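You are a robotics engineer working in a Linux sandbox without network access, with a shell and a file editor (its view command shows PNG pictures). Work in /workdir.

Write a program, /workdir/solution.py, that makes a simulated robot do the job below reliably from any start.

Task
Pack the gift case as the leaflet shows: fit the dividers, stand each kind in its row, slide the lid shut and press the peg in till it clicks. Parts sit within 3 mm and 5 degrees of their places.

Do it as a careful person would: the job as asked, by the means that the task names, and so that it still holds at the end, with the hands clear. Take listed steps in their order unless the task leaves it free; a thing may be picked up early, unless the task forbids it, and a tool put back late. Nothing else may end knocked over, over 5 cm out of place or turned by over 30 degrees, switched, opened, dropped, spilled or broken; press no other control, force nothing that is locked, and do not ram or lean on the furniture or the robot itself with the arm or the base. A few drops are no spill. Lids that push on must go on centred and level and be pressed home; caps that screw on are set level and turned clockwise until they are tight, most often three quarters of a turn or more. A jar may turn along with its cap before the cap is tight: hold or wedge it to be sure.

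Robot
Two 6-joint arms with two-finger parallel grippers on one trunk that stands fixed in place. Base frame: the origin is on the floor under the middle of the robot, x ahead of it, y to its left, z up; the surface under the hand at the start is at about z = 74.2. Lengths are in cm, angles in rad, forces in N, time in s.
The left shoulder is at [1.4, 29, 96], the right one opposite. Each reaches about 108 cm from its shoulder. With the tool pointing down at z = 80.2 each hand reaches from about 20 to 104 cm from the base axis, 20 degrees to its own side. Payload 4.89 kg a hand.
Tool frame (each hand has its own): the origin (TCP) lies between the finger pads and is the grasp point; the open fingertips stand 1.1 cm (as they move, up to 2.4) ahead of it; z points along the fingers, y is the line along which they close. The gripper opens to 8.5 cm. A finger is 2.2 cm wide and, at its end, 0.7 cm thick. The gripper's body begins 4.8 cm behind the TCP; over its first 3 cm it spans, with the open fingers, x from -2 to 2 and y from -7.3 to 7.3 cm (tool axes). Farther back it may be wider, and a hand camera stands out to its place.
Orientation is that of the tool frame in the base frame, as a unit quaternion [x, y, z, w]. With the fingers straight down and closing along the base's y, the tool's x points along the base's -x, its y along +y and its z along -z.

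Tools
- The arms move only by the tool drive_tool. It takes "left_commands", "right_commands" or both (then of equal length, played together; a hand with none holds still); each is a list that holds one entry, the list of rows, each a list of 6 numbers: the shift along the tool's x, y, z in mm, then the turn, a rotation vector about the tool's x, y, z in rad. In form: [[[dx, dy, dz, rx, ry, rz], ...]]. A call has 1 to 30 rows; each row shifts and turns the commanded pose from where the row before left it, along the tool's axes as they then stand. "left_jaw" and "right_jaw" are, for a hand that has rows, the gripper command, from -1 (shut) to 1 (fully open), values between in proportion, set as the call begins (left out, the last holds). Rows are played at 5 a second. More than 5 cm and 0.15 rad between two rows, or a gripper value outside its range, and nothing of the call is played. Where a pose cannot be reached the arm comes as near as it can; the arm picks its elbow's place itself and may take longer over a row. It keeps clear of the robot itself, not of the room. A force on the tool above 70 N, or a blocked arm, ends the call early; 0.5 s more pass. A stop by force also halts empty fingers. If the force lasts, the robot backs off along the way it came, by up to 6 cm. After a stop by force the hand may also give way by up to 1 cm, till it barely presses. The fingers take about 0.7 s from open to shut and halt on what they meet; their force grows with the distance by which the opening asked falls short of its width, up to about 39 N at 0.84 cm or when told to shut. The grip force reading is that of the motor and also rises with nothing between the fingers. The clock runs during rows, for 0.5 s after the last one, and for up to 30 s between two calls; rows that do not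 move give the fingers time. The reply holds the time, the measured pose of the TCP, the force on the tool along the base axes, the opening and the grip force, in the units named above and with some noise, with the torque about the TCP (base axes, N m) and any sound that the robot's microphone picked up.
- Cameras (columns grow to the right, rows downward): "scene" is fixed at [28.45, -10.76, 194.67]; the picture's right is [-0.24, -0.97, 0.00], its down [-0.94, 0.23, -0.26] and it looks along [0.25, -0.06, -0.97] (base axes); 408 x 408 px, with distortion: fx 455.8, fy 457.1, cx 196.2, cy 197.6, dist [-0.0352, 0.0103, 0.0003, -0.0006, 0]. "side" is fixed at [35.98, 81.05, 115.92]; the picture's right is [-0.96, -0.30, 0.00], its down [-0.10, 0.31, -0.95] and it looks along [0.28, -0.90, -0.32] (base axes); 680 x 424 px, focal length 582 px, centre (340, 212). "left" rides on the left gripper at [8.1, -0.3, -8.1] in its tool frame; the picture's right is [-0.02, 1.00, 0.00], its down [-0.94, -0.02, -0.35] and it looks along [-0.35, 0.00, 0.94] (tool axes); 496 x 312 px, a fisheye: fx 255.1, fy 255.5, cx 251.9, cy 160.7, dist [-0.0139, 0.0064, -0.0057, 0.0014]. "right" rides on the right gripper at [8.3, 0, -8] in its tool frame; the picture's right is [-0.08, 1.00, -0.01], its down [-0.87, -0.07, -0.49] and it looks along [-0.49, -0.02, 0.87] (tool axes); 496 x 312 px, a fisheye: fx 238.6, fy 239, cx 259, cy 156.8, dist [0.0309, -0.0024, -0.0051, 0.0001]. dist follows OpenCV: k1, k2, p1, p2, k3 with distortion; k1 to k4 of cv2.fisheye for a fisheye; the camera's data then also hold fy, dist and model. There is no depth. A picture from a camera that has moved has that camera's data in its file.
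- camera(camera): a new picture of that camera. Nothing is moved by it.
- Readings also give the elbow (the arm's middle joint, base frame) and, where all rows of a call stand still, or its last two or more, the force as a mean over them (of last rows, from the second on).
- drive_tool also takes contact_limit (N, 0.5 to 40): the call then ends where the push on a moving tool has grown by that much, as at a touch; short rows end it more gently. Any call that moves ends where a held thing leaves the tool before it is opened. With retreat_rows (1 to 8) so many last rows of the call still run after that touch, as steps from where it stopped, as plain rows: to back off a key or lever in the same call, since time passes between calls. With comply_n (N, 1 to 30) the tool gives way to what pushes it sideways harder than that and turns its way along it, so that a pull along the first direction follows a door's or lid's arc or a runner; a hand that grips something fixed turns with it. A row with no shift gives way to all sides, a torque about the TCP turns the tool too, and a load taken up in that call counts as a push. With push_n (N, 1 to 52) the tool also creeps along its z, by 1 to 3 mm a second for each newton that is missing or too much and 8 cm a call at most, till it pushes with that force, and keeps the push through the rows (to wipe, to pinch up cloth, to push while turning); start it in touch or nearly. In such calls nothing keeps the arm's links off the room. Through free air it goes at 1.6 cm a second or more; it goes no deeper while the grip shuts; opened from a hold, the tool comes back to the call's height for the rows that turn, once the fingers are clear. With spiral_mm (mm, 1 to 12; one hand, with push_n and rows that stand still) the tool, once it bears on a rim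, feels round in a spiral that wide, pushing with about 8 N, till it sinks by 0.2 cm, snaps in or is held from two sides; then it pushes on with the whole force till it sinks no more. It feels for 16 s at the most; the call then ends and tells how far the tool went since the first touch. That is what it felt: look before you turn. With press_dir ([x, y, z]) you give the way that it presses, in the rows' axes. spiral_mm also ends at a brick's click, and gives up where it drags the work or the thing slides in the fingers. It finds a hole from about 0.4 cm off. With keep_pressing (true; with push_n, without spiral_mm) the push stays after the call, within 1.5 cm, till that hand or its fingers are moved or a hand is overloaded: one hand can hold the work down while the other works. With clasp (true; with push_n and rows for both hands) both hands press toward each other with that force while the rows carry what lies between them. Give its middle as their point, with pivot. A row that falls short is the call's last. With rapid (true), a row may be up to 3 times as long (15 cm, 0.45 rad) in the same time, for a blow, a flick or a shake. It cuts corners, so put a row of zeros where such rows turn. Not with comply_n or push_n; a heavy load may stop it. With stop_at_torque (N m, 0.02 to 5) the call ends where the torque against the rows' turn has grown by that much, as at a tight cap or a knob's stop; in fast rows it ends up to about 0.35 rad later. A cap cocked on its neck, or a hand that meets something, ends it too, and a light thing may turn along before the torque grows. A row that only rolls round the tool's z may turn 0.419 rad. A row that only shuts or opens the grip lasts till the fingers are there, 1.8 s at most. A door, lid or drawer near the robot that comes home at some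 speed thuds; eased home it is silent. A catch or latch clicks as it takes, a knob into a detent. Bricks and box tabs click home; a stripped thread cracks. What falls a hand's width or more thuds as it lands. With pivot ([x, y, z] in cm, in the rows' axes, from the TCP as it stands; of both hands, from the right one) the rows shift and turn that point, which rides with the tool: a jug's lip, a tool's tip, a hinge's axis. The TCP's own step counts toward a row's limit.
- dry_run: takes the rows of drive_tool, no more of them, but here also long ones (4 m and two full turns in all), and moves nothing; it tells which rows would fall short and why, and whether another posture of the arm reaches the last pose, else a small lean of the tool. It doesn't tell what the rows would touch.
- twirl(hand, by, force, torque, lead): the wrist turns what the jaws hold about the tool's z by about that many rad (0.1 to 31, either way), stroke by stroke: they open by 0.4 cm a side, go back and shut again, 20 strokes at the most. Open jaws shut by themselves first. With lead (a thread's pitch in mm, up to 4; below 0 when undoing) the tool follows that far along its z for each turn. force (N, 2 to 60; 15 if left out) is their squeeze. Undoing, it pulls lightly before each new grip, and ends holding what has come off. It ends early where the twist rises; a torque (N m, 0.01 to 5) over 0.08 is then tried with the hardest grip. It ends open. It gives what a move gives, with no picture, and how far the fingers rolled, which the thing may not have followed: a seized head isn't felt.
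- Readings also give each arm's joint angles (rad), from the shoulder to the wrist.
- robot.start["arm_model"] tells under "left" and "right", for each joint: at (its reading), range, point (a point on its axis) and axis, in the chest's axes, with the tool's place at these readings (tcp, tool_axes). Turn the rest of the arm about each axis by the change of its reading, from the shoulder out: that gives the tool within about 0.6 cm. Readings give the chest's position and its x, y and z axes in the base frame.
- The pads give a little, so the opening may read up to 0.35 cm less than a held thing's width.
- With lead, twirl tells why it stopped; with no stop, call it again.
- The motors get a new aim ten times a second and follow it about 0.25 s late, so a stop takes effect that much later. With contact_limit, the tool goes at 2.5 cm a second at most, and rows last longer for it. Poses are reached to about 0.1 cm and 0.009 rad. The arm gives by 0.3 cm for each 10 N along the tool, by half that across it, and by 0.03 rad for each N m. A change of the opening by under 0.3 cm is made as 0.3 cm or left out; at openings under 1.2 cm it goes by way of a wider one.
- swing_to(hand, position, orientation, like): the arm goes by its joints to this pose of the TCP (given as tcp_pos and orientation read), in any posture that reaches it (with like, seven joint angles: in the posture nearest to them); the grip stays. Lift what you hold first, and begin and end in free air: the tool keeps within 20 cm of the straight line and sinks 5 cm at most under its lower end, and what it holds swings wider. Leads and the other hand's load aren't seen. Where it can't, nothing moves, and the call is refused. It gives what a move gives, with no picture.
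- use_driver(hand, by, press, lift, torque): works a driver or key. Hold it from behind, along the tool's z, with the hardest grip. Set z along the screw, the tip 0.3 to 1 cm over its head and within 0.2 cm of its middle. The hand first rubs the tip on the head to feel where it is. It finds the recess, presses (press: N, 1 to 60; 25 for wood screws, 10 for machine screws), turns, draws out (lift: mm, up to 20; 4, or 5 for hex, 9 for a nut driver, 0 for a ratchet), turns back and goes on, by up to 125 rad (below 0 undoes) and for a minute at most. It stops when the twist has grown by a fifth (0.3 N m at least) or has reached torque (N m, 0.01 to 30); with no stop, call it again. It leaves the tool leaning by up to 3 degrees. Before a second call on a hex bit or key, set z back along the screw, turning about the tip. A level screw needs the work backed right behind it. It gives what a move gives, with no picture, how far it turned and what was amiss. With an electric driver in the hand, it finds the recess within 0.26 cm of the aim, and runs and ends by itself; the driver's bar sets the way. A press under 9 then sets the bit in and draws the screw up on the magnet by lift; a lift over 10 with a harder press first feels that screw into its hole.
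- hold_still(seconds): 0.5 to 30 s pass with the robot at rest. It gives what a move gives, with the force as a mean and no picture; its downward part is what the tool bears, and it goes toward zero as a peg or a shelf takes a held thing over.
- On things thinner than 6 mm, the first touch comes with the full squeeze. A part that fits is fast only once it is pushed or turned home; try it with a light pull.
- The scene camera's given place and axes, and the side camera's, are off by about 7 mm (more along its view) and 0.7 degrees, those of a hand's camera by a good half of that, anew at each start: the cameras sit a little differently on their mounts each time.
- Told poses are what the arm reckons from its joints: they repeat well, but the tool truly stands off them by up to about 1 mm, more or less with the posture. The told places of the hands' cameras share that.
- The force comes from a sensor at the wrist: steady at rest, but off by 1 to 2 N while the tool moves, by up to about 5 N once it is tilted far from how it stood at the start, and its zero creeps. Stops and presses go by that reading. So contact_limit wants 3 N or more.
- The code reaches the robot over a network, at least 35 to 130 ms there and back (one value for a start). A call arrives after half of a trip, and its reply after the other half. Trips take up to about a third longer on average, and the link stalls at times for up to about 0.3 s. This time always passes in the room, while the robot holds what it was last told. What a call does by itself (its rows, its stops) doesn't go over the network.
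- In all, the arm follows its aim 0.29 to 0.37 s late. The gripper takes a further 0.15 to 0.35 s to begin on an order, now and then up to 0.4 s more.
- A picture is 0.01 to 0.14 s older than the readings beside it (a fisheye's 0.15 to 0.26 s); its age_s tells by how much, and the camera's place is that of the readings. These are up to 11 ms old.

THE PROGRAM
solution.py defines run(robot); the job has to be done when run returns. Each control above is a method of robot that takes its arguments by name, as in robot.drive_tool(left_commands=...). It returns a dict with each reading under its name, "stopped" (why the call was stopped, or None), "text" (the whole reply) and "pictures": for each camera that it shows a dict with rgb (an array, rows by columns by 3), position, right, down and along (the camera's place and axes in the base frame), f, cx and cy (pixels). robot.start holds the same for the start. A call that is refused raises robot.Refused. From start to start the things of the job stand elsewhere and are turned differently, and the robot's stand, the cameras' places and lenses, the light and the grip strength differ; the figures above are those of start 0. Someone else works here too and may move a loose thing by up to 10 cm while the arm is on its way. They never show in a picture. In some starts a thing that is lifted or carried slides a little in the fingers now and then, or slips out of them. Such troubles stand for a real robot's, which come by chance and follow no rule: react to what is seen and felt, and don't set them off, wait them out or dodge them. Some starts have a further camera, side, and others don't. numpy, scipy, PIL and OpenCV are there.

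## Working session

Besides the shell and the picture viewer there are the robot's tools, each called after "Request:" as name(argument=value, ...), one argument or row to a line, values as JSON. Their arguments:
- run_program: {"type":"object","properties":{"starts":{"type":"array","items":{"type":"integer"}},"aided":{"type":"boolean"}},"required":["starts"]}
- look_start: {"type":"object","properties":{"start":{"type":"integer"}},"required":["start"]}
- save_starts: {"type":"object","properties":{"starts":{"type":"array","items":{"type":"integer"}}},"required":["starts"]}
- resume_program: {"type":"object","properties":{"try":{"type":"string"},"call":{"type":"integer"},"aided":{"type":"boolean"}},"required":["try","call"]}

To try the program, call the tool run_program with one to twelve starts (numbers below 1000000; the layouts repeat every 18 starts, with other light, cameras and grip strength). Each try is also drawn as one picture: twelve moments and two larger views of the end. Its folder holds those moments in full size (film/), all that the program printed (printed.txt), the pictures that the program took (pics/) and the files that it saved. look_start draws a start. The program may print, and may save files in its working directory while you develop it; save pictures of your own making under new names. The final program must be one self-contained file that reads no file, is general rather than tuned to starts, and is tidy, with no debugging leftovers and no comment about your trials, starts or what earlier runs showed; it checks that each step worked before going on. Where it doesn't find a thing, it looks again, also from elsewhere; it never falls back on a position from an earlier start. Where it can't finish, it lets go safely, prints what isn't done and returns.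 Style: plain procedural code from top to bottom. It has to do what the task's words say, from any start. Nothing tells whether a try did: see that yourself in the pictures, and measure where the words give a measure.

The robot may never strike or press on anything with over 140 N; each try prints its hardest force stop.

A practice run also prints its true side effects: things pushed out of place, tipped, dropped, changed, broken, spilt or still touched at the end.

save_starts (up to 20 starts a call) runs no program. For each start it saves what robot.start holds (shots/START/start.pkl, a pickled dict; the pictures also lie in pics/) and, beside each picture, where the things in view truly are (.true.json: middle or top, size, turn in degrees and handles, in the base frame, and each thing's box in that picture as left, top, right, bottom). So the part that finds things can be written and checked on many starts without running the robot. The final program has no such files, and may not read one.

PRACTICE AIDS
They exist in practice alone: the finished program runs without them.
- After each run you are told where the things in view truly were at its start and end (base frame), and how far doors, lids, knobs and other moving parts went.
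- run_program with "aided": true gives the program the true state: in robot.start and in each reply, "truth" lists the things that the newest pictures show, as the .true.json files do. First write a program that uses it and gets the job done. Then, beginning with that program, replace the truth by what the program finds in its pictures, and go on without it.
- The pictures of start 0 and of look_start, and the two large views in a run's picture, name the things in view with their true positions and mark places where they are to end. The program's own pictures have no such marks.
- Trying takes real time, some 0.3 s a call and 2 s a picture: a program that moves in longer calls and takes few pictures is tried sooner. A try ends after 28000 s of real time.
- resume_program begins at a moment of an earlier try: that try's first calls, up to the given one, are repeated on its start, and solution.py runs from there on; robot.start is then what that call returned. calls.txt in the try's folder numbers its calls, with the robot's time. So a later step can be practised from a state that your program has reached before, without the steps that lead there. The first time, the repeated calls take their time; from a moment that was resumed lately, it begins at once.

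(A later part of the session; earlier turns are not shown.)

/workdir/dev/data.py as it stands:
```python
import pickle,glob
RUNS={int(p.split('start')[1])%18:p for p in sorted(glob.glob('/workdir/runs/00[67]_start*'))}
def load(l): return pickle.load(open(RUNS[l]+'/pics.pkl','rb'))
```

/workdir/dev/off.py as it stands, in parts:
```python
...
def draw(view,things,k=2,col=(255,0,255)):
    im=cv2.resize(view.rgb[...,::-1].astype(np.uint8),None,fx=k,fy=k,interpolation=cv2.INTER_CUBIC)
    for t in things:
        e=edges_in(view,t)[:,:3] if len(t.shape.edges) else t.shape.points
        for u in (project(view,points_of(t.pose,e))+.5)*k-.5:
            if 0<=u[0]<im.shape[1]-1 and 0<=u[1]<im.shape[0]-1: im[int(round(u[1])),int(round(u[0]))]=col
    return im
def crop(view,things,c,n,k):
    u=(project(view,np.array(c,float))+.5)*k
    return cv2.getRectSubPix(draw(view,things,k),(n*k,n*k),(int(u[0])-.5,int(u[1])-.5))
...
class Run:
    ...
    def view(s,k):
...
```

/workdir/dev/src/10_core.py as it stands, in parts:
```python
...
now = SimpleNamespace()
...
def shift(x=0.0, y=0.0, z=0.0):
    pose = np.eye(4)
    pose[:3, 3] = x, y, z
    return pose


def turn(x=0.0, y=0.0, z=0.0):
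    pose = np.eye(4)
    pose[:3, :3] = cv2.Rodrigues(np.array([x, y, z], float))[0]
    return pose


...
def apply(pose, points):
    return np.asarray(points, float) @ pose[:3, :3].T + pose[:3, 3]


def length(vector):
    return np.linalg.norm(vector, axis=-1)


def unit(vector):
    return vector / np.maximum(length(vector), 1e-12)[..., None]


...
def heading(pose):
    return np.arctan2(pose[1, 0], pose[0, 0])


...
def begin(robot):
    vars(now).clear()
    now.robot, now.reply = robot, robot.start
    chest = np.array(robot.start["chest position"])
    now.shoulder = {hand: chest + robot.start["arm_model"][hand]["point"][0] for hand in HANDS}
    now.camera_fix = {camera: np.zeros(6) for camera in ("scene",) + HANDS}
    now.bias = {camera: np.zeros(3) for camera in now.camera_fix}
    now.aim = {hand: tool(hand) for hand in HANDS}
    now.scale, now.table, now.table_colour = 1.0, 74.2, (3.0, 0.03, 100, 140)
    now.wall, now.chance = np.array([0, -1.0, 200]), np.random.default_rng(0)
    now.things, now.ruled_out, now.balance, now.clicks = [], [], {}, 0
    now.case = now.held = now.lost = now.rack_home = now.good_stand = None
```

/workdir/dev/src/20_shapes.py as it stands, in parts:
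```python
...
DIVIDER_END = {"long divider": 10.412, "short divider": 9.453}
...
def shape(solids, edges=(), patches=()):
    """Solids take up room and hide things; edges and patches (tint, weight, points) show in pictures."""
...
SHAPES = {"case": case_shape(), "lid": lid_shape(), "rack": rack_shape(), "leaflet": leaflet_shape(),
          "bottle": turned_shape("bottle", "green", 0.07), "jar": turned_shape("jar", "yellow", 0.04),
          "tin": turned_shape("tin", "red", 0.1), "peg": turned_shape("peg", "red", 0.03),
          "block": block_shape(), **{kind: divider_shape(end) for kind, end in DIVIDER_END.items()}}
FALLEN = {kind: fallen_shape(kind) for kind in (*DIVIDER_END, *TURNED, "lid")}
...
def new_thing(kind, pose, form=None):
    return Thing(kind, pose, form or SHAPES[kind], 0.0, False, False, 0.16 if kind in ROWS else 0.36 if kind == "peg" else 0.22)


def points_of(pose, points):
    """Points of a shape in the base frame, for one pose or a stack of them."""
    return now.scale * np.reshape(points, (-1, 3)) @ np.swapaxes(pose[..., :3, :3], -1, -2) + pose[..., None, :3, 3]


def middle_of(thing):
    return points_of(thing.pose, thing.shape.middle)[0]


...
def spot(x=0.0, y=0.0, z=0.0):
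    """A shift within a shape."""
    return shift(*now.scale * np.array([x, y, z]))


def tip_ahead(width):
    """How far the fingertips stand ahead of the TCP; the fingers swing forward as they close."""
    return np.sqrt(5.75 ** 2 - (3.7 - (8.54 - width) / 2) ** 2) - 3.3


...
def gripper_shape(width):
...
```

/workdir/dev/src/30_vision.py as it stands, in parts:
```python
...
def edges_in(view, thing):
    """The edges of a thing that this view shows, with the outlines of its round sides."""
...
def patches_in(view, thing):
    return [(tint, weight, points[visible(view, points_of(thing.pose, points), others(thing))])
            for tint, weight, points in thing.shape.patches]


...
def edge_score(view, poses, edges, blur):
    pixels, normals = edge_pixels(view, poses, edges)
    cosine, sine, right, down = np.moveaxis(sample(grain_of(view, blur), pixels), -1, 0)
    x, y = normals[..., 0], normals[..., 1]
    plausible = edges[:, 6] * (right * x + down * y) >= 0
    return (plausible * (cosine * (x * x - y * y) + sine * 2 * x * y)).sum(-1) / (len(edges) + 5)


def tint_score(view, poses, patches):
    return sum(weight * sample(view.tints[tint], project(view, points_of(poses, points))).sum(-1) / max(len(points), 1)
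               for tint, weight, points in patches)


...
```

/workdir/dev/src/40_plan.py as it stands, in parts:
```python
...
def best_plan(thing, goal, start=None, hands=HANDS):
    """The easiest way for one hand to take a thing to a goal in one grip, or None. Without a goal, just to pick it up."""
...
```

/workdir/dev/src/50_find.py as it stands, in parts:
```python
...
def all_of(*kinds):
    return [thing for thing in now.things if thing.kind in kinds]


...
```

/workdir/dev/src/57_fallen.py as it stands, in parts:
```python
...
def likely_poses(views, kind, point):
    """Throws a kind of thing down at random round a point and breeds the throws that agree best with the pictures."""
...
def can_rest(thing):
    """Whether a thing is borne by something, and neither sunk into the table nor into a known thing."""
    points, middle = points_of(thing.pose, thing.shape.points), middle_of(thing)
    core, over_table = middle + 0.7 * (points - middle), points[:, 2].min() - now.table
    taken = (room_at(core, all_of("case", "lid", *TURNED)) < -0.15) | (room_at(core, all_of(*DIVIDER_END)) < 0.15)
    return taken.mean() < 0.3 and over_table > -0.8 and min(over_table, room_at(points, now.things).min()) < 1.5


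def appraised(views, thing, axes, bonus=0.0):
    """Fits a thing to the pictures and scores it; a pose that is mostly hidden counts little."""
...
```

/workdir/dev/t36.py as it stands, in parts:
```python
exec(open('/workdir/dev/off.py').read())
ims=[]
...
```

```bash
cd /workdir; for s in 324 326 327 328 330 331 332 334; do echo "== $s"; grep -E "TROUBLE|PLACED|FORCED|EXAMINE|INSPECT|HAND OVER" runs/024_start$s/log.txt | grep -v "held up" | sed -E 's/(EXAMINE [a-z]+) divider \[[^]]*\]/\1/; s/ at \[[^]]*\]//; s/ +/ /g' | awk '/EXAMINE/{n++; if(n>3) next} !/EXAMINE/{n=0} {print}' | cut -c1-130 | head -22; done
```

```text
== 324
 171.4 FORCED DROP long divider [70.34 0.38 94.69]
 260.0 PLACED long divider 0.02
 301.8 FORCED DROP long divider [72.74 -1.87 94.73]
 389.4 PLACED long divider 0.02
 431.3 FORCED DROP short divider [ 74.6 -11.68 94.79]
 496.1 EXAMINE short pics 48 52 score 0.26 err [-12.67 -22.94 -1.27] yaw 28.7 tilt 0.0/0
 535.7 EXAMINE short pics 53 57 score 0.39 err [ 14.13 -16.74 2.69] yaw 6.0 tilt 143.7/0
 576.4 EXAMINE short pics 58 62 score 0.57 err [ -9.9 -23.21 -3.78] yaw -61.3 tilt 90.0/0
== 326
 163.9 FORCED DROP long divider [71.01 -7.55 93.15]
 226.9 EXAMINE long pics 26 30 score 0.53 err [ 7.75 -18.38 -3.16] yaw -27.6 tilt 0.0/76
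 270.1 EXAMINE long pics 31 35 score 1.55 err [ 0.14 0.04 -0.02] yaw 0.2 tilt 76.4/76
 310.4 EXAMINE long pics 36 40 score 1.51 err [ 0.14 0.04 -0.03] yaw 0.2 tilt 76.4/76
 369.4 INSPECT pic 46 0.79 slid [-0.02 0.05 -0.01] [-0.35 0. 0.55] err [ 0.11 0.13 -0. ] yaw -0.9 tilt 90.3/91
 369.4 HAND OVER from left [ 1.27 -0. 5.21] [-0.2 0. -0.98]
 410.7 INSPECT pic 49 0.85 slid [ 0.07 0. -0. ] [-0. -0.91 0. ] err [0.04 0.05 0.03] yaw 0.0 tilt 12.3/12
 439.5 PLACED long divider 0.05
 472.6 FORCED DROP long divider [76.72 24.92 82.23]
 473.7 !! TROUBLE the long divider has slipped out of the fingers (pic 54)
 550.3 PLACED long divider 0.01
 579.7 FORCED DROP short divider [78.76 11.34 93.04]
 653.5 PLACED short divider 0.02
 681.2 FORCED DROP short divider [80.61 7.74 93. ]
 753.6 PLACED short divider 0.03
== 327
 163.7 FORCED DROP long divider [78.6 28.79 82.62]
 164.8 !! TROUBLE the long divider has slipped out of the fingers (pic 20)
 243.1 PLACED long divider 0.08
 276.4 FORCED DROP long divider [78.83 1.29 93.94]
 341.6 EXAMINE long pics 37 41 score 0.51 err [6.71 0.87 0. ] yaw -0.1 tilt 0.0/0
 382.0 EXAMINE long pics 42 46 score 1.49 err [ 0.04 -0. -0.03] yaw -0.0 tilt 78.6/79
 422.3 EXAMINE long pics 47 51 score 1.44 err [ 0.05 -0. -0.04] yaw -0.0 tilt 78.5/79
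 479.9 INSPECT pic 57 0.85 slid [ 0.22 0.32 -0.02] [-0.78 -0.01 -0.97] err [ 0.06 -0.08 0.01] yaw -0.2 tilt 91.0/91
 479.9 HAND OVER from left [ 7.8 -0. 5.21] [ 0. 0. -1.]
 526.4 INSPECT pic 60 0.86 slid [-0.1 0. -0.08] [-0. -0.03 -0. ] err [ 0.01 -0.03 -0.06] yaw 0.0 tilt 0.1/0
 557.9 PLACED long divider 0.02
 590.9 FORCED DROP short divider [82.09 28.28 82.66]
 592.0 !! TROUBLE the short divider has slipped out of the fingers (pic 65)
 690.8 PLACED short divider 0.01
 721.0 FORCED DROP short divider [79.91 8.94 93.95]
 787.0 EXAMINE short pics 82 86 score 1.60 err [ 0.01 -0.01 0. ] yaw -0.5 tilt 87.9/87
 828.5 EXAMINE short pics 87 91 score 1.57 err [ 0.02 -0.01 0. ] yaw -0.4 tilt 87.3/87
 885.1 INSPECT pic 97 0.70 slid [0.07 0.2 0.01] [ 0.44 -0. 0.95] err [ 0.02 -0.03 -0.2 ] yaw 0.0 tilt 89.6/90
 885.1 HAND OVER from left [-1.3 0. 5.32] [ 0.2 0. -0.98]
 937.4 INSPECT pic 100 0.79 slid [-0.2 0. -0.08] [0. 0.18 0. ] err [ 0.01 -0.06 -0.01] yaw 0.0 tilt 11.3/11
 967.5 PLACED short divider 0.04
== 328
 166.3 FORCED DROP long divider [70.14 10.82 93.32]
 226.9 EXAMINE long pics 26 30 score 1.44 err [-0.02 0.01 0.12] yaw -0.1 tilt 101.8/102
 267.4 EXAMINE long pics 31 35 score 1.44 err [-0.03 0.02 0.09] yaw -0.2 tilt 101.6/102
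 305.7 !! TROUBLE the fingers ran into something at the long divider (pic 38)
 367.6 EXAMINE long pics 44 48 score 1.40 err [0.03 0.01 0.03] yaw 0.4 tilt 99.4/100
 407.7 EXAMINE long pics 49 53 score 1.44 err [0.02 0. 0.03] yaw 0.4 tilt 99.2/100
 469.2 INSPECT pic 59 0.80 slid [1.05 0.26 0. ] [-0.14 0. 1.94] err [-0. 0.01 0.1 ] yaw -1.0 tilt 90.1/91
 469.2 HAND OVER from left [-1.21 0. 5.05] [ 0.2 0. -0.98]
 510.9 INSPECT pic 62 0.81 slid [-0.08 0. 0.04] [ 0. 0.82 -0. ] err [-0.02 -0.08 -0. ] yaw 0.1 tilt 12.5/13
 540.9 PLACED long divider 0.04
 574.4 FORCED DROP long divider [76.24 28.68 93.3 ]
 636.2 EXAMINE long pics 73 77 score 1.59 err [0.01 0.09 0.03] yaw 0.3 tilt 114.3/115
 677.0 EXAMINE long pics 78 82 score 1.60 err [-0. 0.09 0.01] yaw 0.3 tilt 114.4/115
 770.0 EXAMINE long pics 89 93 score 1.60 err [0.01 0.1 0.02] yaw 0.4 tilt 114.4/115
1355.8 !! TROUBLE no hand can take a long divider to its place (pic 163)
1441.3 EXAMINE long pics 171 175 score 1.61 err [0. 0.1 0. ] yaw 0.3 tilt 114.6/115
1481.9 EXAMINE long pics 176 180 score 1.61 err [0. 0.1 0.03] yaw 0.3 tilt 114.7/115
1571.2 EXAMINE long pics 187 191 score 1.59 err [ 0. 0.1 -0.01] yaw 0.3 tilt 114.6/115
== 330
 164.4 FORCED DROP long divider [73.43 7.75 93.59]
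 277.3 EXAMINE long pics 32 36 score 1.51 err [ 0.02 -0.08 -0.07] yaw 0.5 tilt 120.2/120
 318.0 EXAMINE long pics 37 41 score 1.53 err [ 0. -0.07 -0.04] yaw 0.4 tilt 120.2/120
 406.1 EXAMINE long pics 48 52 score 1.52 err [ 0.02 -0.08 -0.05] yaw 0.4 tilt 120.3/120
1009.2 !! TROUBLE no hand can take a long divider to its place (pic 122)
1104.5 EXAMINE long pics 130 134 score 1.52 err [ 0.02 -0.07 -0.06] yaw 0.4 tilt 120.2/120
1147.0 EXAMINE long pics 135 139 score 1.53 err [ 0.01 -0.08 -0.05] yaw 0.4 tilt 120.3/120
1241.2 EXAMINE long pics 146 150 score 1.51 err [ 0.02 -0.08 -0.06] yaw 0.4 tilt 120.5/120
1703.2 !! TROUBLE no hand can take a long divider to its place (pic 204)
1792.4 EXAMINE long pics 212 216 score 1.51 err [ 0.01 -0.08 -0.07] yaw 0.4 tilt 120.3/120
1833.9 EXAMINE long pics 217 221 score 1.53 err [ 0.01 -0.06 -0.03] yaw 0.5 tilt 120.5/120
== 331
 177.0 FORCED DROP long divider [74.58 -9.34 93.74]
 241.8 EXAMINE long pics 26 30 score 1.54 err [ 0.05 0.02 -0.01] yaw -0.3 tilt 90.1/90
 284.7 EXAMINE long pics 31 35 score 1.52 err [ 0.06 0.03 -0. ] yaw -0.3 tilt 89.3/90
 340.0 INSPECT pic 41 0.93 slid [-0.01 -0.04 -0.01] [ 0.47 -0. -0.44] err [-0.05 0.01 -0.06] yaw 0.0 tilt 90.5/91
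 340.0 HAND OVER from left [1.01 0. 5.13] [ 0. 0. -1.]
 382.5 INSPECT pic 44 0.78 slid [-0.01 0. -0.02] [-0. -0.16 0. ] err [0.03 0.01 0. ] yaw -0.1 tilt 0.0/0
 414.8 PLACED long divider 0.03
 448.8 FORCED DROP long divider [87.04 15.98 82.98]
 450.0 !! TROUBLE the long divider has slipped out of the fingers (pic 49)
 531.3 PLACED long divider 0.05
 563.1 FORCED DROP short divider [77.2 -6.44 93.87]
 628.4 EXAMINE short pics 66 70 score 1.57 err [ 0.01 -0. -0.07] yaw -0.3 tilt 85.2/85
 673.8 EXAMINE short pics 71 75 score 1.72 err [ 0.02 0.01 -0.03] yaw -0.3 tilt 84.5/85
 738.7 INSPECT pic 81 0.80 slid [ 0.04 -0.06 -0.02] [ 0.63 -0. 0.05] err [-0.07 0.05 -0.06] yaw 0.2 tilt 90.4/90
 738.7 HAND OVER from left [1.01 0. 5.13] [ 0. 0. -1.]
 788.4 INSPECT pic 84 0.83 slid [-0.04 -0. 0.09] [ 0. -0.07 0. ] err [-0.01 0.03 -0.05] yaw 0.1 tilt 0.2/0
 820.2 PLACED short divider 0.03
 859.8 FORCED DROP short divider [ 78.36 -16.59 93.8 ]
 928.9 EXAMINE short pics 95 99 score 0.19 err [ 1.83 -7.04 0.05] yaw -0.5 tilt 0.0/0
 974.3 EXAMINE short pics 100 104 score 1.50 err [0.05 0.03 0.02] yaw -0.5 tilt 90.0/90
1020.1 EXAMINE short pics 105 109 score 1.49 err [ 0.06 0.03 -0.01] yaw -0.4 tilt 90.0/90
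1057.2 !! TROUBLE the short divider is not where it was (pic 112)
== 332
 167.4 FORCED DROP long divider [67.51 12.06 92.37]
 223.8 !! TROUBLE the long divider does not go down (pic 27)
 259.6 INSPECT pic 32 0.81 slid [-0.61 0. 0.97] [-0. 1.15 0. ] err [ 0.11 -0.11 -0.07] yaw 0.1 tilt 1.1/1
 291.9 PLACED long divider 0.04
 318.4 FORCED DROP long divider [75.41 27.17 82.33]
 319.6 !! TROUBLE the long divider has slipped out of the fingers (pic 37)
 396.2 PLACED long divider 0.05
 426.1 FORCED DROP short divider [73.24 16.52 92.48]
 487.7 EXAMINE short pics 54 58 score 1.60 err [ 0.06 -0.04 -0.03] yaw -0.3 tilt 90.5/90
 528.4 EXAMINE short pics 59 63 score 1.64 err [-0. -0.05 0.02] yaw -0.2 tilt 90.0/90
 630.1 EXAMINE short pics 70 74 score 1.63 err [ 0.05 0.03 -0.08] yaw -0.3 tilt 89.8/90
 719.0 !! TROUBLE the fingers missed the short divider (pic 82)
 784.3 EXAMINE short pics 88 92 score 1.59 err [ 0.12 -0.04 -0.04] yaw -0.3 tilt 89.9/90
 827.0 EXAMINE short pics 93 97 score 1.57 err [ 0.08 -0.05 -0.02] yaw -0.3 tilt 89.9/90
 873.9 !! TROUBLE the fingers missed the short divider (pic 100)
 939.9 EXAMINE short pics 106 110 score 1.58 err [ 0.05 -0.04 -0.08] yaw -0.5 tilt 90.1/90
 982.7 EXAMINE short pics 111 115 score 1.57 err [ 0.02 -0.04 -0.03] yaw -0.5 tilt 90.1/90
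1029.6 !! TROUBLE the fingers missed the short divider (pic 118)
1094.8 EXAMINE short pics 124 128 score 1.55 err [ 0.06 -0.04 -0.06] yaw -0.5 tilt 89.7/90
1138.0 EXAMINE short pics 129 133 score 1.56 err [ 0.03 -0.05 -0.02] yaw -0.5 tilt 90.2/90
1185.5 !! TROUBLE the fingers missed the short divider (pic 136)
1251.1 EXAMINE short pics 142 146 score 1.56 err [ 0.04 -0.03 -0.07] yaw -0.5 tilt 90.0/90
== 334
 163.4 FORCED DROP long divider [ 68.66 -32.58 92.5 ]
 227.5 EXAMINE long pics 24 28 score 0.58 err [ -7.04 -23.05 -1.11] yaw 12.1 tilt 0.0/0
 269.0 EXAMINE long pics 29 33 score 0.56 err [ -7.04 -23.05 -1.11] yaw 12.1 tilt 0.0/0
 311.2 EXAMINE long pics 34 38 score 0.45 err [ -7.04 -23.05 -1.11] yaw 12.1 tilt 0.0/0
```

```bash
cd /workdir; cat > dev/t37.py <<'E'
exec(open('/workdir/dev/off.py').read())
ims=[]
for s,p in [(324,[77.9,3.4,79]),(334,[77,-19.6,77.7]),(328,[73.4,34.9,75.4]),(330,[74.2,22.8,75.3]),(331,[89.9,-4.9,81.1]),(332,[76.4,22.2,75.6])]:
    R=Run('024_start%d'%s); p=np.array(p); n=len(R.pics)
    ks=[k for k in range(n//2,n) if R.pics[k]['cam']!='scene']
    def q(k):
        P=R.pics[k]; d=p-np.array(P['position']); return length(d)*0.02-3*unit(d)@np.array(P['along'])
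    k=min(ks,key=q); v=R.view(k); im=crop(v,[],p,240,2); cv2.putText(im,'%d pic %d'%(s,k),(2,14),0,.5,(255,255,255)); ims.append(im)
    print(s,[ (t['centre'],t['tilt'],t['size']) for t in R.truth if 'divider' in t['name'] and length(p-t['centre'])<2])
cv2.imwrite('v/a.png',np.vstack([np.hstack(ims[i:i+3]) for i in (0,3)]))
E
python3 dev/t37.py; for s in 324 334; do grep -E "EXAMINE|HUNT" runs/024_start$s/log.txt | sed -E 's/ at \[[^]]*\]//; s/ +/ /g' | cut -c1-125 | head -9; done; sed -n '/1020.1/,$p' runs/024_start331/log.txt | sed -E 's/ at \[[^]]*\]//; s/ +/ /g' | cut -c1-150 | head -16
```

```text
324 [([77.9, 3.4, 79.0], 0, [19.8, 0.3, 5.3])]
334 [([77.0, -19.6, 77.7], 0, [19.6, 0.3, 4.8])]
328 [([73.4, 34.9, 75.4], 115, [19.6, 0.3, 4.8])]
330 [([74.2, 22.8, 75.3], 120, [20.7, 0.3, 5.0])]
331 [([89.9, -4.9, 81.1], 90, [19.1, 0.3, 5.1])]
332 [([77.5, 22.0, 75.6], 90, [17.5, 0.3, 4.7])]
 464.4 HUNT short divider [ 74.69 -10.64 98.56]
 496.1 EXAMINE short divider [ 74.69 -10.64 78.23] pics 48 52 score 0.26 err [-12.67 -22.94 -1.27] yaw 28.7 tilt 0.0/0
 535.7 EXAMINE short divider [76.5 -4.25 78.23] pics 53 57 score 0.39 err [ 14.13 -16.74 2.69] yaw 6.0 tilt 143.7/0
 576.4 EXAMINE short divider [ 68.98 -19.17 78.23] pics 58 62 score 0.57 err [ -9.9 -23.21 -3.78] yaw -61.3 tilt 90.0/0
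 604.1 EXAMINE short divider [ 99.75 -78.5 78.23] pics 63 64 score 0.47 err [ 35.92 -89.02 -4.05] yaw -9.0 tilt 62.6/0
 635.1 EXAMINE short divider [ 80. -15. 78.23] pics 65 69 score 0.51 err [ 15.06 -19.24 1.03] yaw 1.2 tilt 40.6/0
 675.6 EXAMINE short divider [ 65. -15. 78.23] pics 70 74 score 0.40 err [ -9.9 -22.77 -2.6 ] yaw -62.4 tilt 62.1/0
 720.6 EXAMINE short divider [80. 0. 78.23] pics 75 79 score 0.67 err [ 17.1 -10.65 3.11] yaw 6.8 tilt 29.7/0
 763.0 EXAMINE short divider [65. 0. 78.23] pics 80 84 score 0.35 err [ -5.16 -22.19 -1.27] yaw 28.7 tilt 0.0/0
 193.7 HUNT long divider [ 69.29 -31.79 97.89]
 227.5 EXAMINE long divider [ 69.29 -31.79 77.45] pics 24 28 score 0.58 err [ -7.04 -23.05 -1.11] yaw 12.1 tilt 0.0/0
 269.0 EXAMINE long divider [ 72.75 -25.25 77.45] pics 29 33 score 0.56 err [ -7.04 -23.05 -1.11] yaw 12.1 tilt 0.0/0
 311.2 EXAMINE long divider [ 67.45 -40.83 77.45] pics 34 38 score 0.45 err [ -7.04 -23.05 -1.11] yaw 12.1 tilt 0.0/0
 357.9 EXAMINE long divider [118.68 -37.86 77.45] pics 39 43 score 0.24 err [ 23.11 -43.48 14.01] yaw 42.4 tilt 15.4/0
 406.1 EXAMINE long divider [ 65. -30. 77.45] pics 45 49 score 0.55 err [ -7.04 -23.05 -1.11] yaw 12.1 tilt 0.0/0
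 448.0 EXAMINE long divider [ 80. -30. 77.45] pics 50 54 score 0.50 err [ -7.04 -23.05 -1.11] yaw 12.1 tilt 0.0/0
 489.2 EXAMINE long divider [ 65. -45. 77.45] pics 55 59 score 0.45 err [ -7.04 -23.05 -1.11] yaw 12.1 tilt 0.0/0
 531.2 EXAMINE long divider [ 80. -45. 77.45] pics 60 64 score 0.63 err [ -7.04 -23.05 -1.11] yaw 12.1 tilt 0.0/0
1020.1 EXAMINE short divider [89.95 -4.87 81.12] pics 105 109 score 1.49 err [ 0.06 0.03 -0.01] yaw -0.4 tilt 90.0/90
1039.5 survey pic 110 case(77,-13|0.9) rack(89,16|2.2) shor(89,-2|1.5) lid(82,-46|4.1) leaf(104,6|3.3) tin(57,-51|3.4) tin(59,13|3.3) jar(56,6|3.3) ja
1039.5 FETCH short divider [89.32 -2.4 ]
1051.4 locate short divider right pic 111 True 1.35 err [0.08 0.04 0.01] yaw -0.4 tilt 90.0/90
1057.2 locate short divider right pic 112 False 0 err [0.08 0.04 0.01] yaw -0.4 tilt 90.0/90
1057.2 !! TROUBLE the short divider is not where it was (pic 112)
1064.0 case right pic 113 0.91 err [-0.03 -0.01 0.04] yaw -0.5 tilt 0.0/0
1075.1 dividers pic 114
1096.1 survey pic 116 case(77,-13|0.9) lid(82,-46|4.1) leaf(104,6|3.3) tin(57,-51|3.3) tin(59,13|3.3) jar(56,6|3.3) jar(61,25|3.2) jar(65,-30|3.2) tin
1096.1 HUNT short divider [89.98 -4.86 81.11]
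1131.8 EXAMINE short divider [89.98 -4.86 77.78] pics 118 122 score 1.41 err [ 0.06 0.03 -0.01] yaw -0.5 tilt 89.9/90
1177.4 EXAMINE short divider [89.96 -4.87 81.09] pics 123 127 score 1.45 err [ 0.06 0.04 -0.01] yaw -0.4 tilt 90.0/90
1197.0 survey pic 128 case(77,-13|0.9) rack(89,16|2.2) shor(89,-2|1.5) lid(82,-46|4.1) leaf(104,6|3.3) tin(57,-51|3.3) tin(59,13|3.3) jar(56,6|3.3) ja
1197.0 FETCH short divider [89.31 -2.38]
1209.0 locate short divider right pic 129 True 1.36 err [0.07 0.05 0.01] yaw -0.5 tilt 90.0/90
1214.7 locate short divider right pic 130 False 0 err [0.07 0.05 0.01] yaw -0.5 tilt 90.0/90
```

View /workdir/v/a.png

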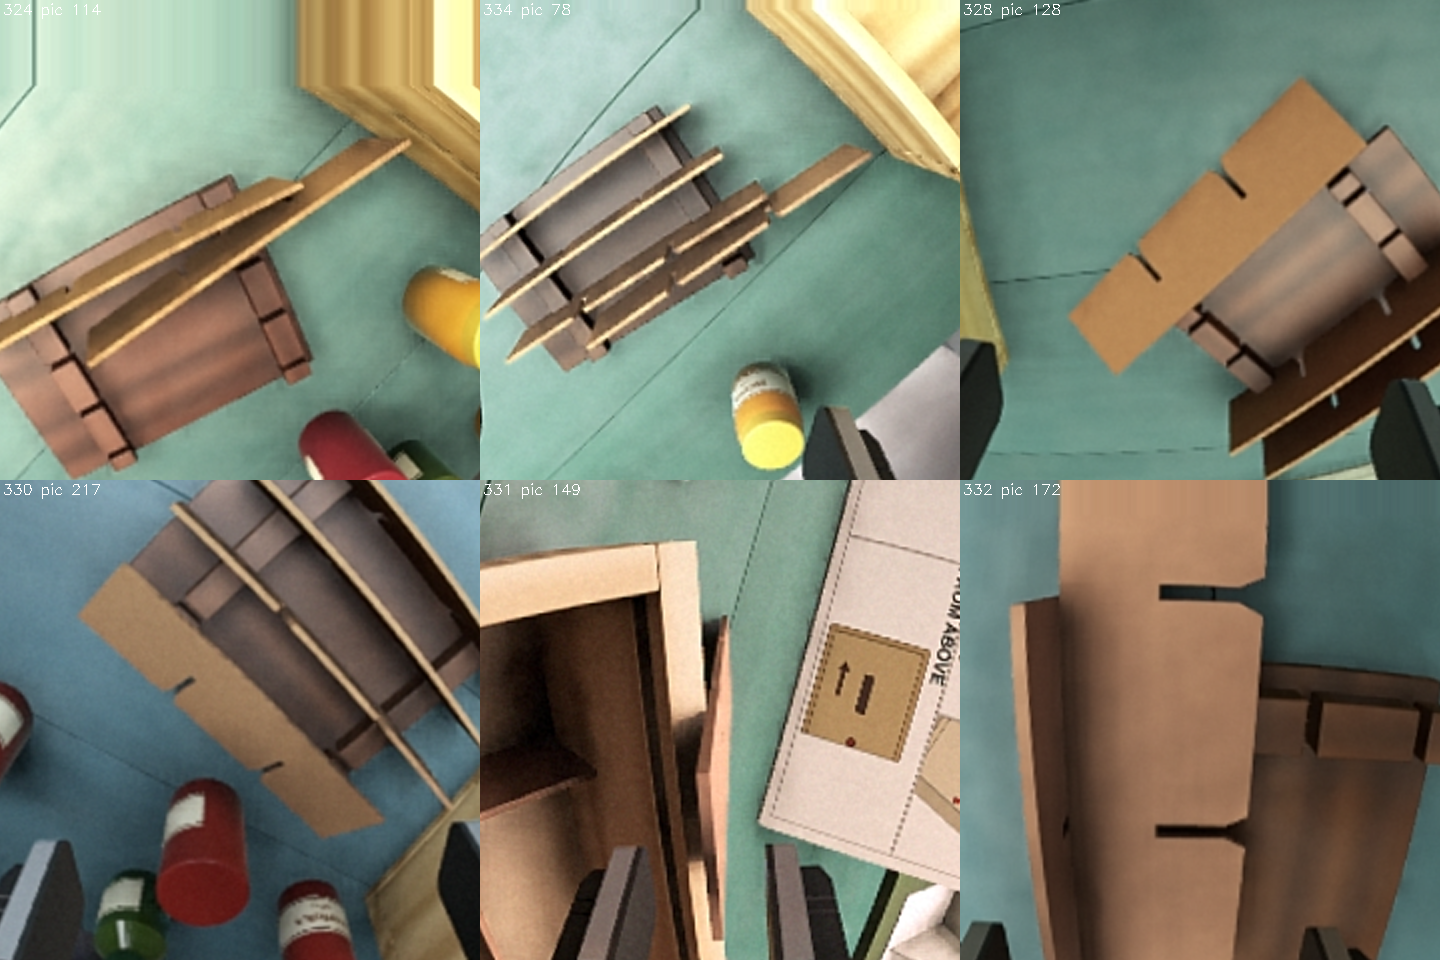

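```bash
cd /workdir; cat > dev/t38.py <<'E'
exec(open('/workdir/dev/off.py').read())
for s,a,b,kind,p,c,yaw in [(324,75,79,'short divider',[80,0,78.2],[77.9,3.4,79],67),(334,29,33,'long divider',[72.75,-25.25,77.45],[77,-19.6,77.7],42)]:
    R=Run('024_start%d'%s); views=[R.view(k) for k in range(a,b+1)]
    print(s,[(t.kind,middle_of(t),round(np.degrees(heading(t.pose))),t.packed) for t in all_of('rack',*DIVIDER_END)])
    t=new_thing(kind,shift(*c)@turn(z=np.radians(yaw))@spot(*-SHAPES[kind].middle),FALLEN[kind])
    appraised(views,t,range(6)); print(' true',t.score,can_rest(t),middle_of(t)-c,[len(edges_in(v,t))/len(t.shape.edges) for v in views])
    print([ (round(edge_score(v,t.pose,edges_in(v,t),.8),2),round(tint_score(v,t.pose,patches_in(v,t)),2)) for v in views])
    ps=likely_poses(views,kind,np.array(p)); print([length(points_of(q,t.shape.middle)[0]-c).round(1) for q in ps[:20]])
E
python3 dev/t38.py; sed -n '/630.1/,/873.9/p' runs/024_start332/log.txt | cut -c1-150; grep -n "" runs/024_start332/calls.txt | awk -F: '$2 ~ /71[0-9]\.[0-9]/' | cut -c1-160 | head
```

```text
324 [('rack', array([77.58, 10.51, 75.28]), 59, False), ('long divider', array([ 68.64, -15.71,  77.73]), -174, np.True_), ('long divider', array([ 69.33, -22.63,  77.73]), -174, np.True_)]
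 true 0.723308904343102 True [ 0.04 -0.09 -0.05] [0.6, 0.70625, 0.59375, 0.6875, 0.525]
[(np.float64(0.54), np.float32(-0.48)), (np.float64(0.73), np.float32(-0.98)), (np.float64(0.65), np.float32(-0.37)), (np.float64(0.59), np.float32(-0.99)), (np.float64(0.54), np.float32(-0.56))]
[np.float64(22.1), np.float64(22.3), np.float64(22.1), np.float64(22.2), np.float64(21.8), np.float64(21.9), np.float64(22.0), np.float64(22.1), np.float64(23.9), np.float64(20.9), np.float64(21.5), np.float64(21.4), np.float64(21.7), np.float64(22.1), np.float64(21.5), np.float64(28.4), np.float64(28.6), np.float64(27.9), np.float64(28.2), np.float64(27.6)]
334 [('rack', array([ 83.37, -17.8 ,  74.39]), 39, False), ('short divider', array([ 84.47, -19.1 ,  76.4 ]), 39, False), ('short divider', array([ 86.48, -21.65,  76.4 ]), 39, False), ('long divider', array([ 82.44, -16.58,  76.4 ]), 39, False)]
 true 0.6183582073336711 True [-0.02  0.08 -0.02] [0.6219512195121951, 0.6036585365853658, 0.6890243902439024, 0.6097560975609756, 0.5304878048780488]
[(np.float64(0.7), np.float32(-0.99)), (np.float64(0.57), np.float32(-0.45)), (np.float64(0.59), np.float32(-0.95)), (np.float64(0.5), np.float32(-0.66)), (np.float64(0.53), np.float32(-0.62))]
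[np.float64(23.5), np.float64(23.7), np.float64(23.7), np.float64(23.7), np.float64(23.6), np.float64(23.6), np.float64(24.3), np.float64(23.6), np.float64(23.4), np.float64(24.0), np.float64(23.6), np.float64(23.6), np.float64(23.3), np.float64(23.4), np.float64(23.6), np.float64(23.7), np.float64(23.7), np.float64(23.4), np.float64(23.5), np.float64(23.5)]
 630.1   EXAMINE short divider [78.3  21.25 77.58] pics 70 74 score 1.63 at [-22.51   7.71   1.94] err [ 0.05  0.03 -0.08] yaw -0.3 tilt 89.8/90
 672.1   EXAMINE short divider [78.35 21.93 75.52] pics 75 79 score 1.64 at [-22.51   7.69   2.  ] err [ 0.02  0.03 -0.02] yaw -0.3 tilt 90.1/90
 690.5 survey pic 80 case(67,1|0.9) rack(77,28|2.3) shor(82,27|3.2) shor(76,22|1.6) lid(75,-41|4.1) leaf(95,20|3.2) jar(48,-20|3.4) tin(46,-28|3.2) ja
 690.5 FETCH short divider [76.   22.27]
 701.6   locate short divider left pic 81 True 1.57 err [-0.04  0.02 -0.02] yaw -0.3 tilt 90.1/90
 708.0   locate short divider left pic 82 True 1.68 err [-0.08  0.08 -0.02] yaw -0.3 tilt 90.1/90
 719.0 !! TROUBLE the fingers missed the short divider (pic 82)
 727.8   case left pic 83 0.98 err [ 0.01 -0.01 -0.03] yaw 0.2 tilt 0.0/0
 733.3   dividers pic 84 s 3.19 err [ 0.07  0.04 -0.02] yaw -0
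 739.5 survey pic 85 case(67,1|1.0) lid(75,-41|4.1) leaf(95,21|3.2) rack(77,27|1.1) long(82,26|10.7) long(78,26|10.7) long(75,27|10.7) long(72,27|10.7
 751.2   dividers pic 86 s 2.75 err [ 0.05  0.02 -0.02] yaw -0
 751.2 HUNT short divider [78.22 21.98 75.58]
 784.3   EXAMINE short divider [78.22 21.98 77.58] pics 88 92 score 1.59 at [-22.52   7.61   1.98] err [ 0.12 -0.04 -0.04] yaw -0.3 tilt 89.9/90
 827.0   EXAMINE short divider [78.22 21.96 75.56] pics 93 97 score 1.57 at [-22.49   7.57   2.01] err [ 0.08 -0.05 -0.02] yaw -0.3 tilt 89.9/90
 844.9 survey pic 98 case(67,1|1.0) rack(77,28|2.3) shor(81,27|3.2) shor(76,22|1.6) lid(75,-41|4.1) leaf(95,20|3.2) jar(48,-20|3.4) tin(46,-28|3.2) ja
 844.9 FETCH short divider [75.85 22.29]
 855.8   locate short divider left pic 99 True 1.33 err [ 0.05 -0.04 -0.02] yaw -0.3 tilt 89.9/90
 862.7   locate short divider left pic 100 True 1.47 err [-0.03 -0.01 -0.02] yaw -0.3 tilt 89.9/90
 873.9 !! TROUBLE the fingers missed the short divider (pic 100)
394:394 711.9 s drive_tool
395:395 717.6 s drive_tool
396:396 719.0 s drive_tool
902:902 1710.8 s drive_tool
903:903 1711.7 s drive_tool
904:904 1712.9 s hold_still
905:905 1712.9 s camera
```

```bash
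cd /workdir; grep -h "gripped .* divider .* w [45]" runs/024_*/log.txt | cut -c1-140; cat > dev/t39.py <<'E'
exec(open('/workdir/dev/off.py').read())
R=Run('024_start332'); v=R.view(81); t=[t for t in now.things if t.astray][0]
p=best_plan(t,None,hands=['left']); print(p.width,p.wide,p.cost,p.hold[:3,3],p.hold[:3,2],apply(p.hold,[0,0,tip_ahead(p.width)]))
v=R.view(82); t=[t for t in now.things if t.astray][0]; g=new_thing('fist',t.pose@p.hold/([now.scale]*3+[1]),shape(gripper_shape(round(p.wide,1)).solids[3::4]))
cv2.imwrite('v/a.png',draw(v,[t,g]+all_of('short divider'),2))
E
python3 dev/t39.py
```

```text
 354.2  gripped long divider left cost 4.40 w 5.07 5.08 slack 1.40 hold [-5.3  -2.    2.54] [ 0.  1. -0.]
 463.4  gripped long divider left cost 3.84 w 5.27 5.25 slack 2.40 hold [ 1.04 -0.97  2.64] [ 0.  1. -0.]
 869.7  gripped short divider left cost 3.05 w 5.27 5.25 slack 2.40 hold [ 7.8  -0.97  2.64] [ 0.  1. -0.]
 452.9  gripped long divider left cost 7.89 w 4.77 4.77 slack 0.40 hold [4.98 2.06 2.38] [ 0. -1. -0.]
 324.7  gripped long divider left cost 2.50 w 5.12 5.12 slack 2.40 hold [-5.35  1.03  2.56] [ 0. -1. -0.]
 722.1  gripped short divider left cost 7.85 w 5.12 5.12 slack 0.40 hold [-5.35  1.99  2.56] [-0. -1. -0.]
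4.69661122944354 7.096611229443539 3.619134943166202 [-4.91 -1.2   2.35] [ 0.  1. -0.] [-4.91  0.97  2.35]
```

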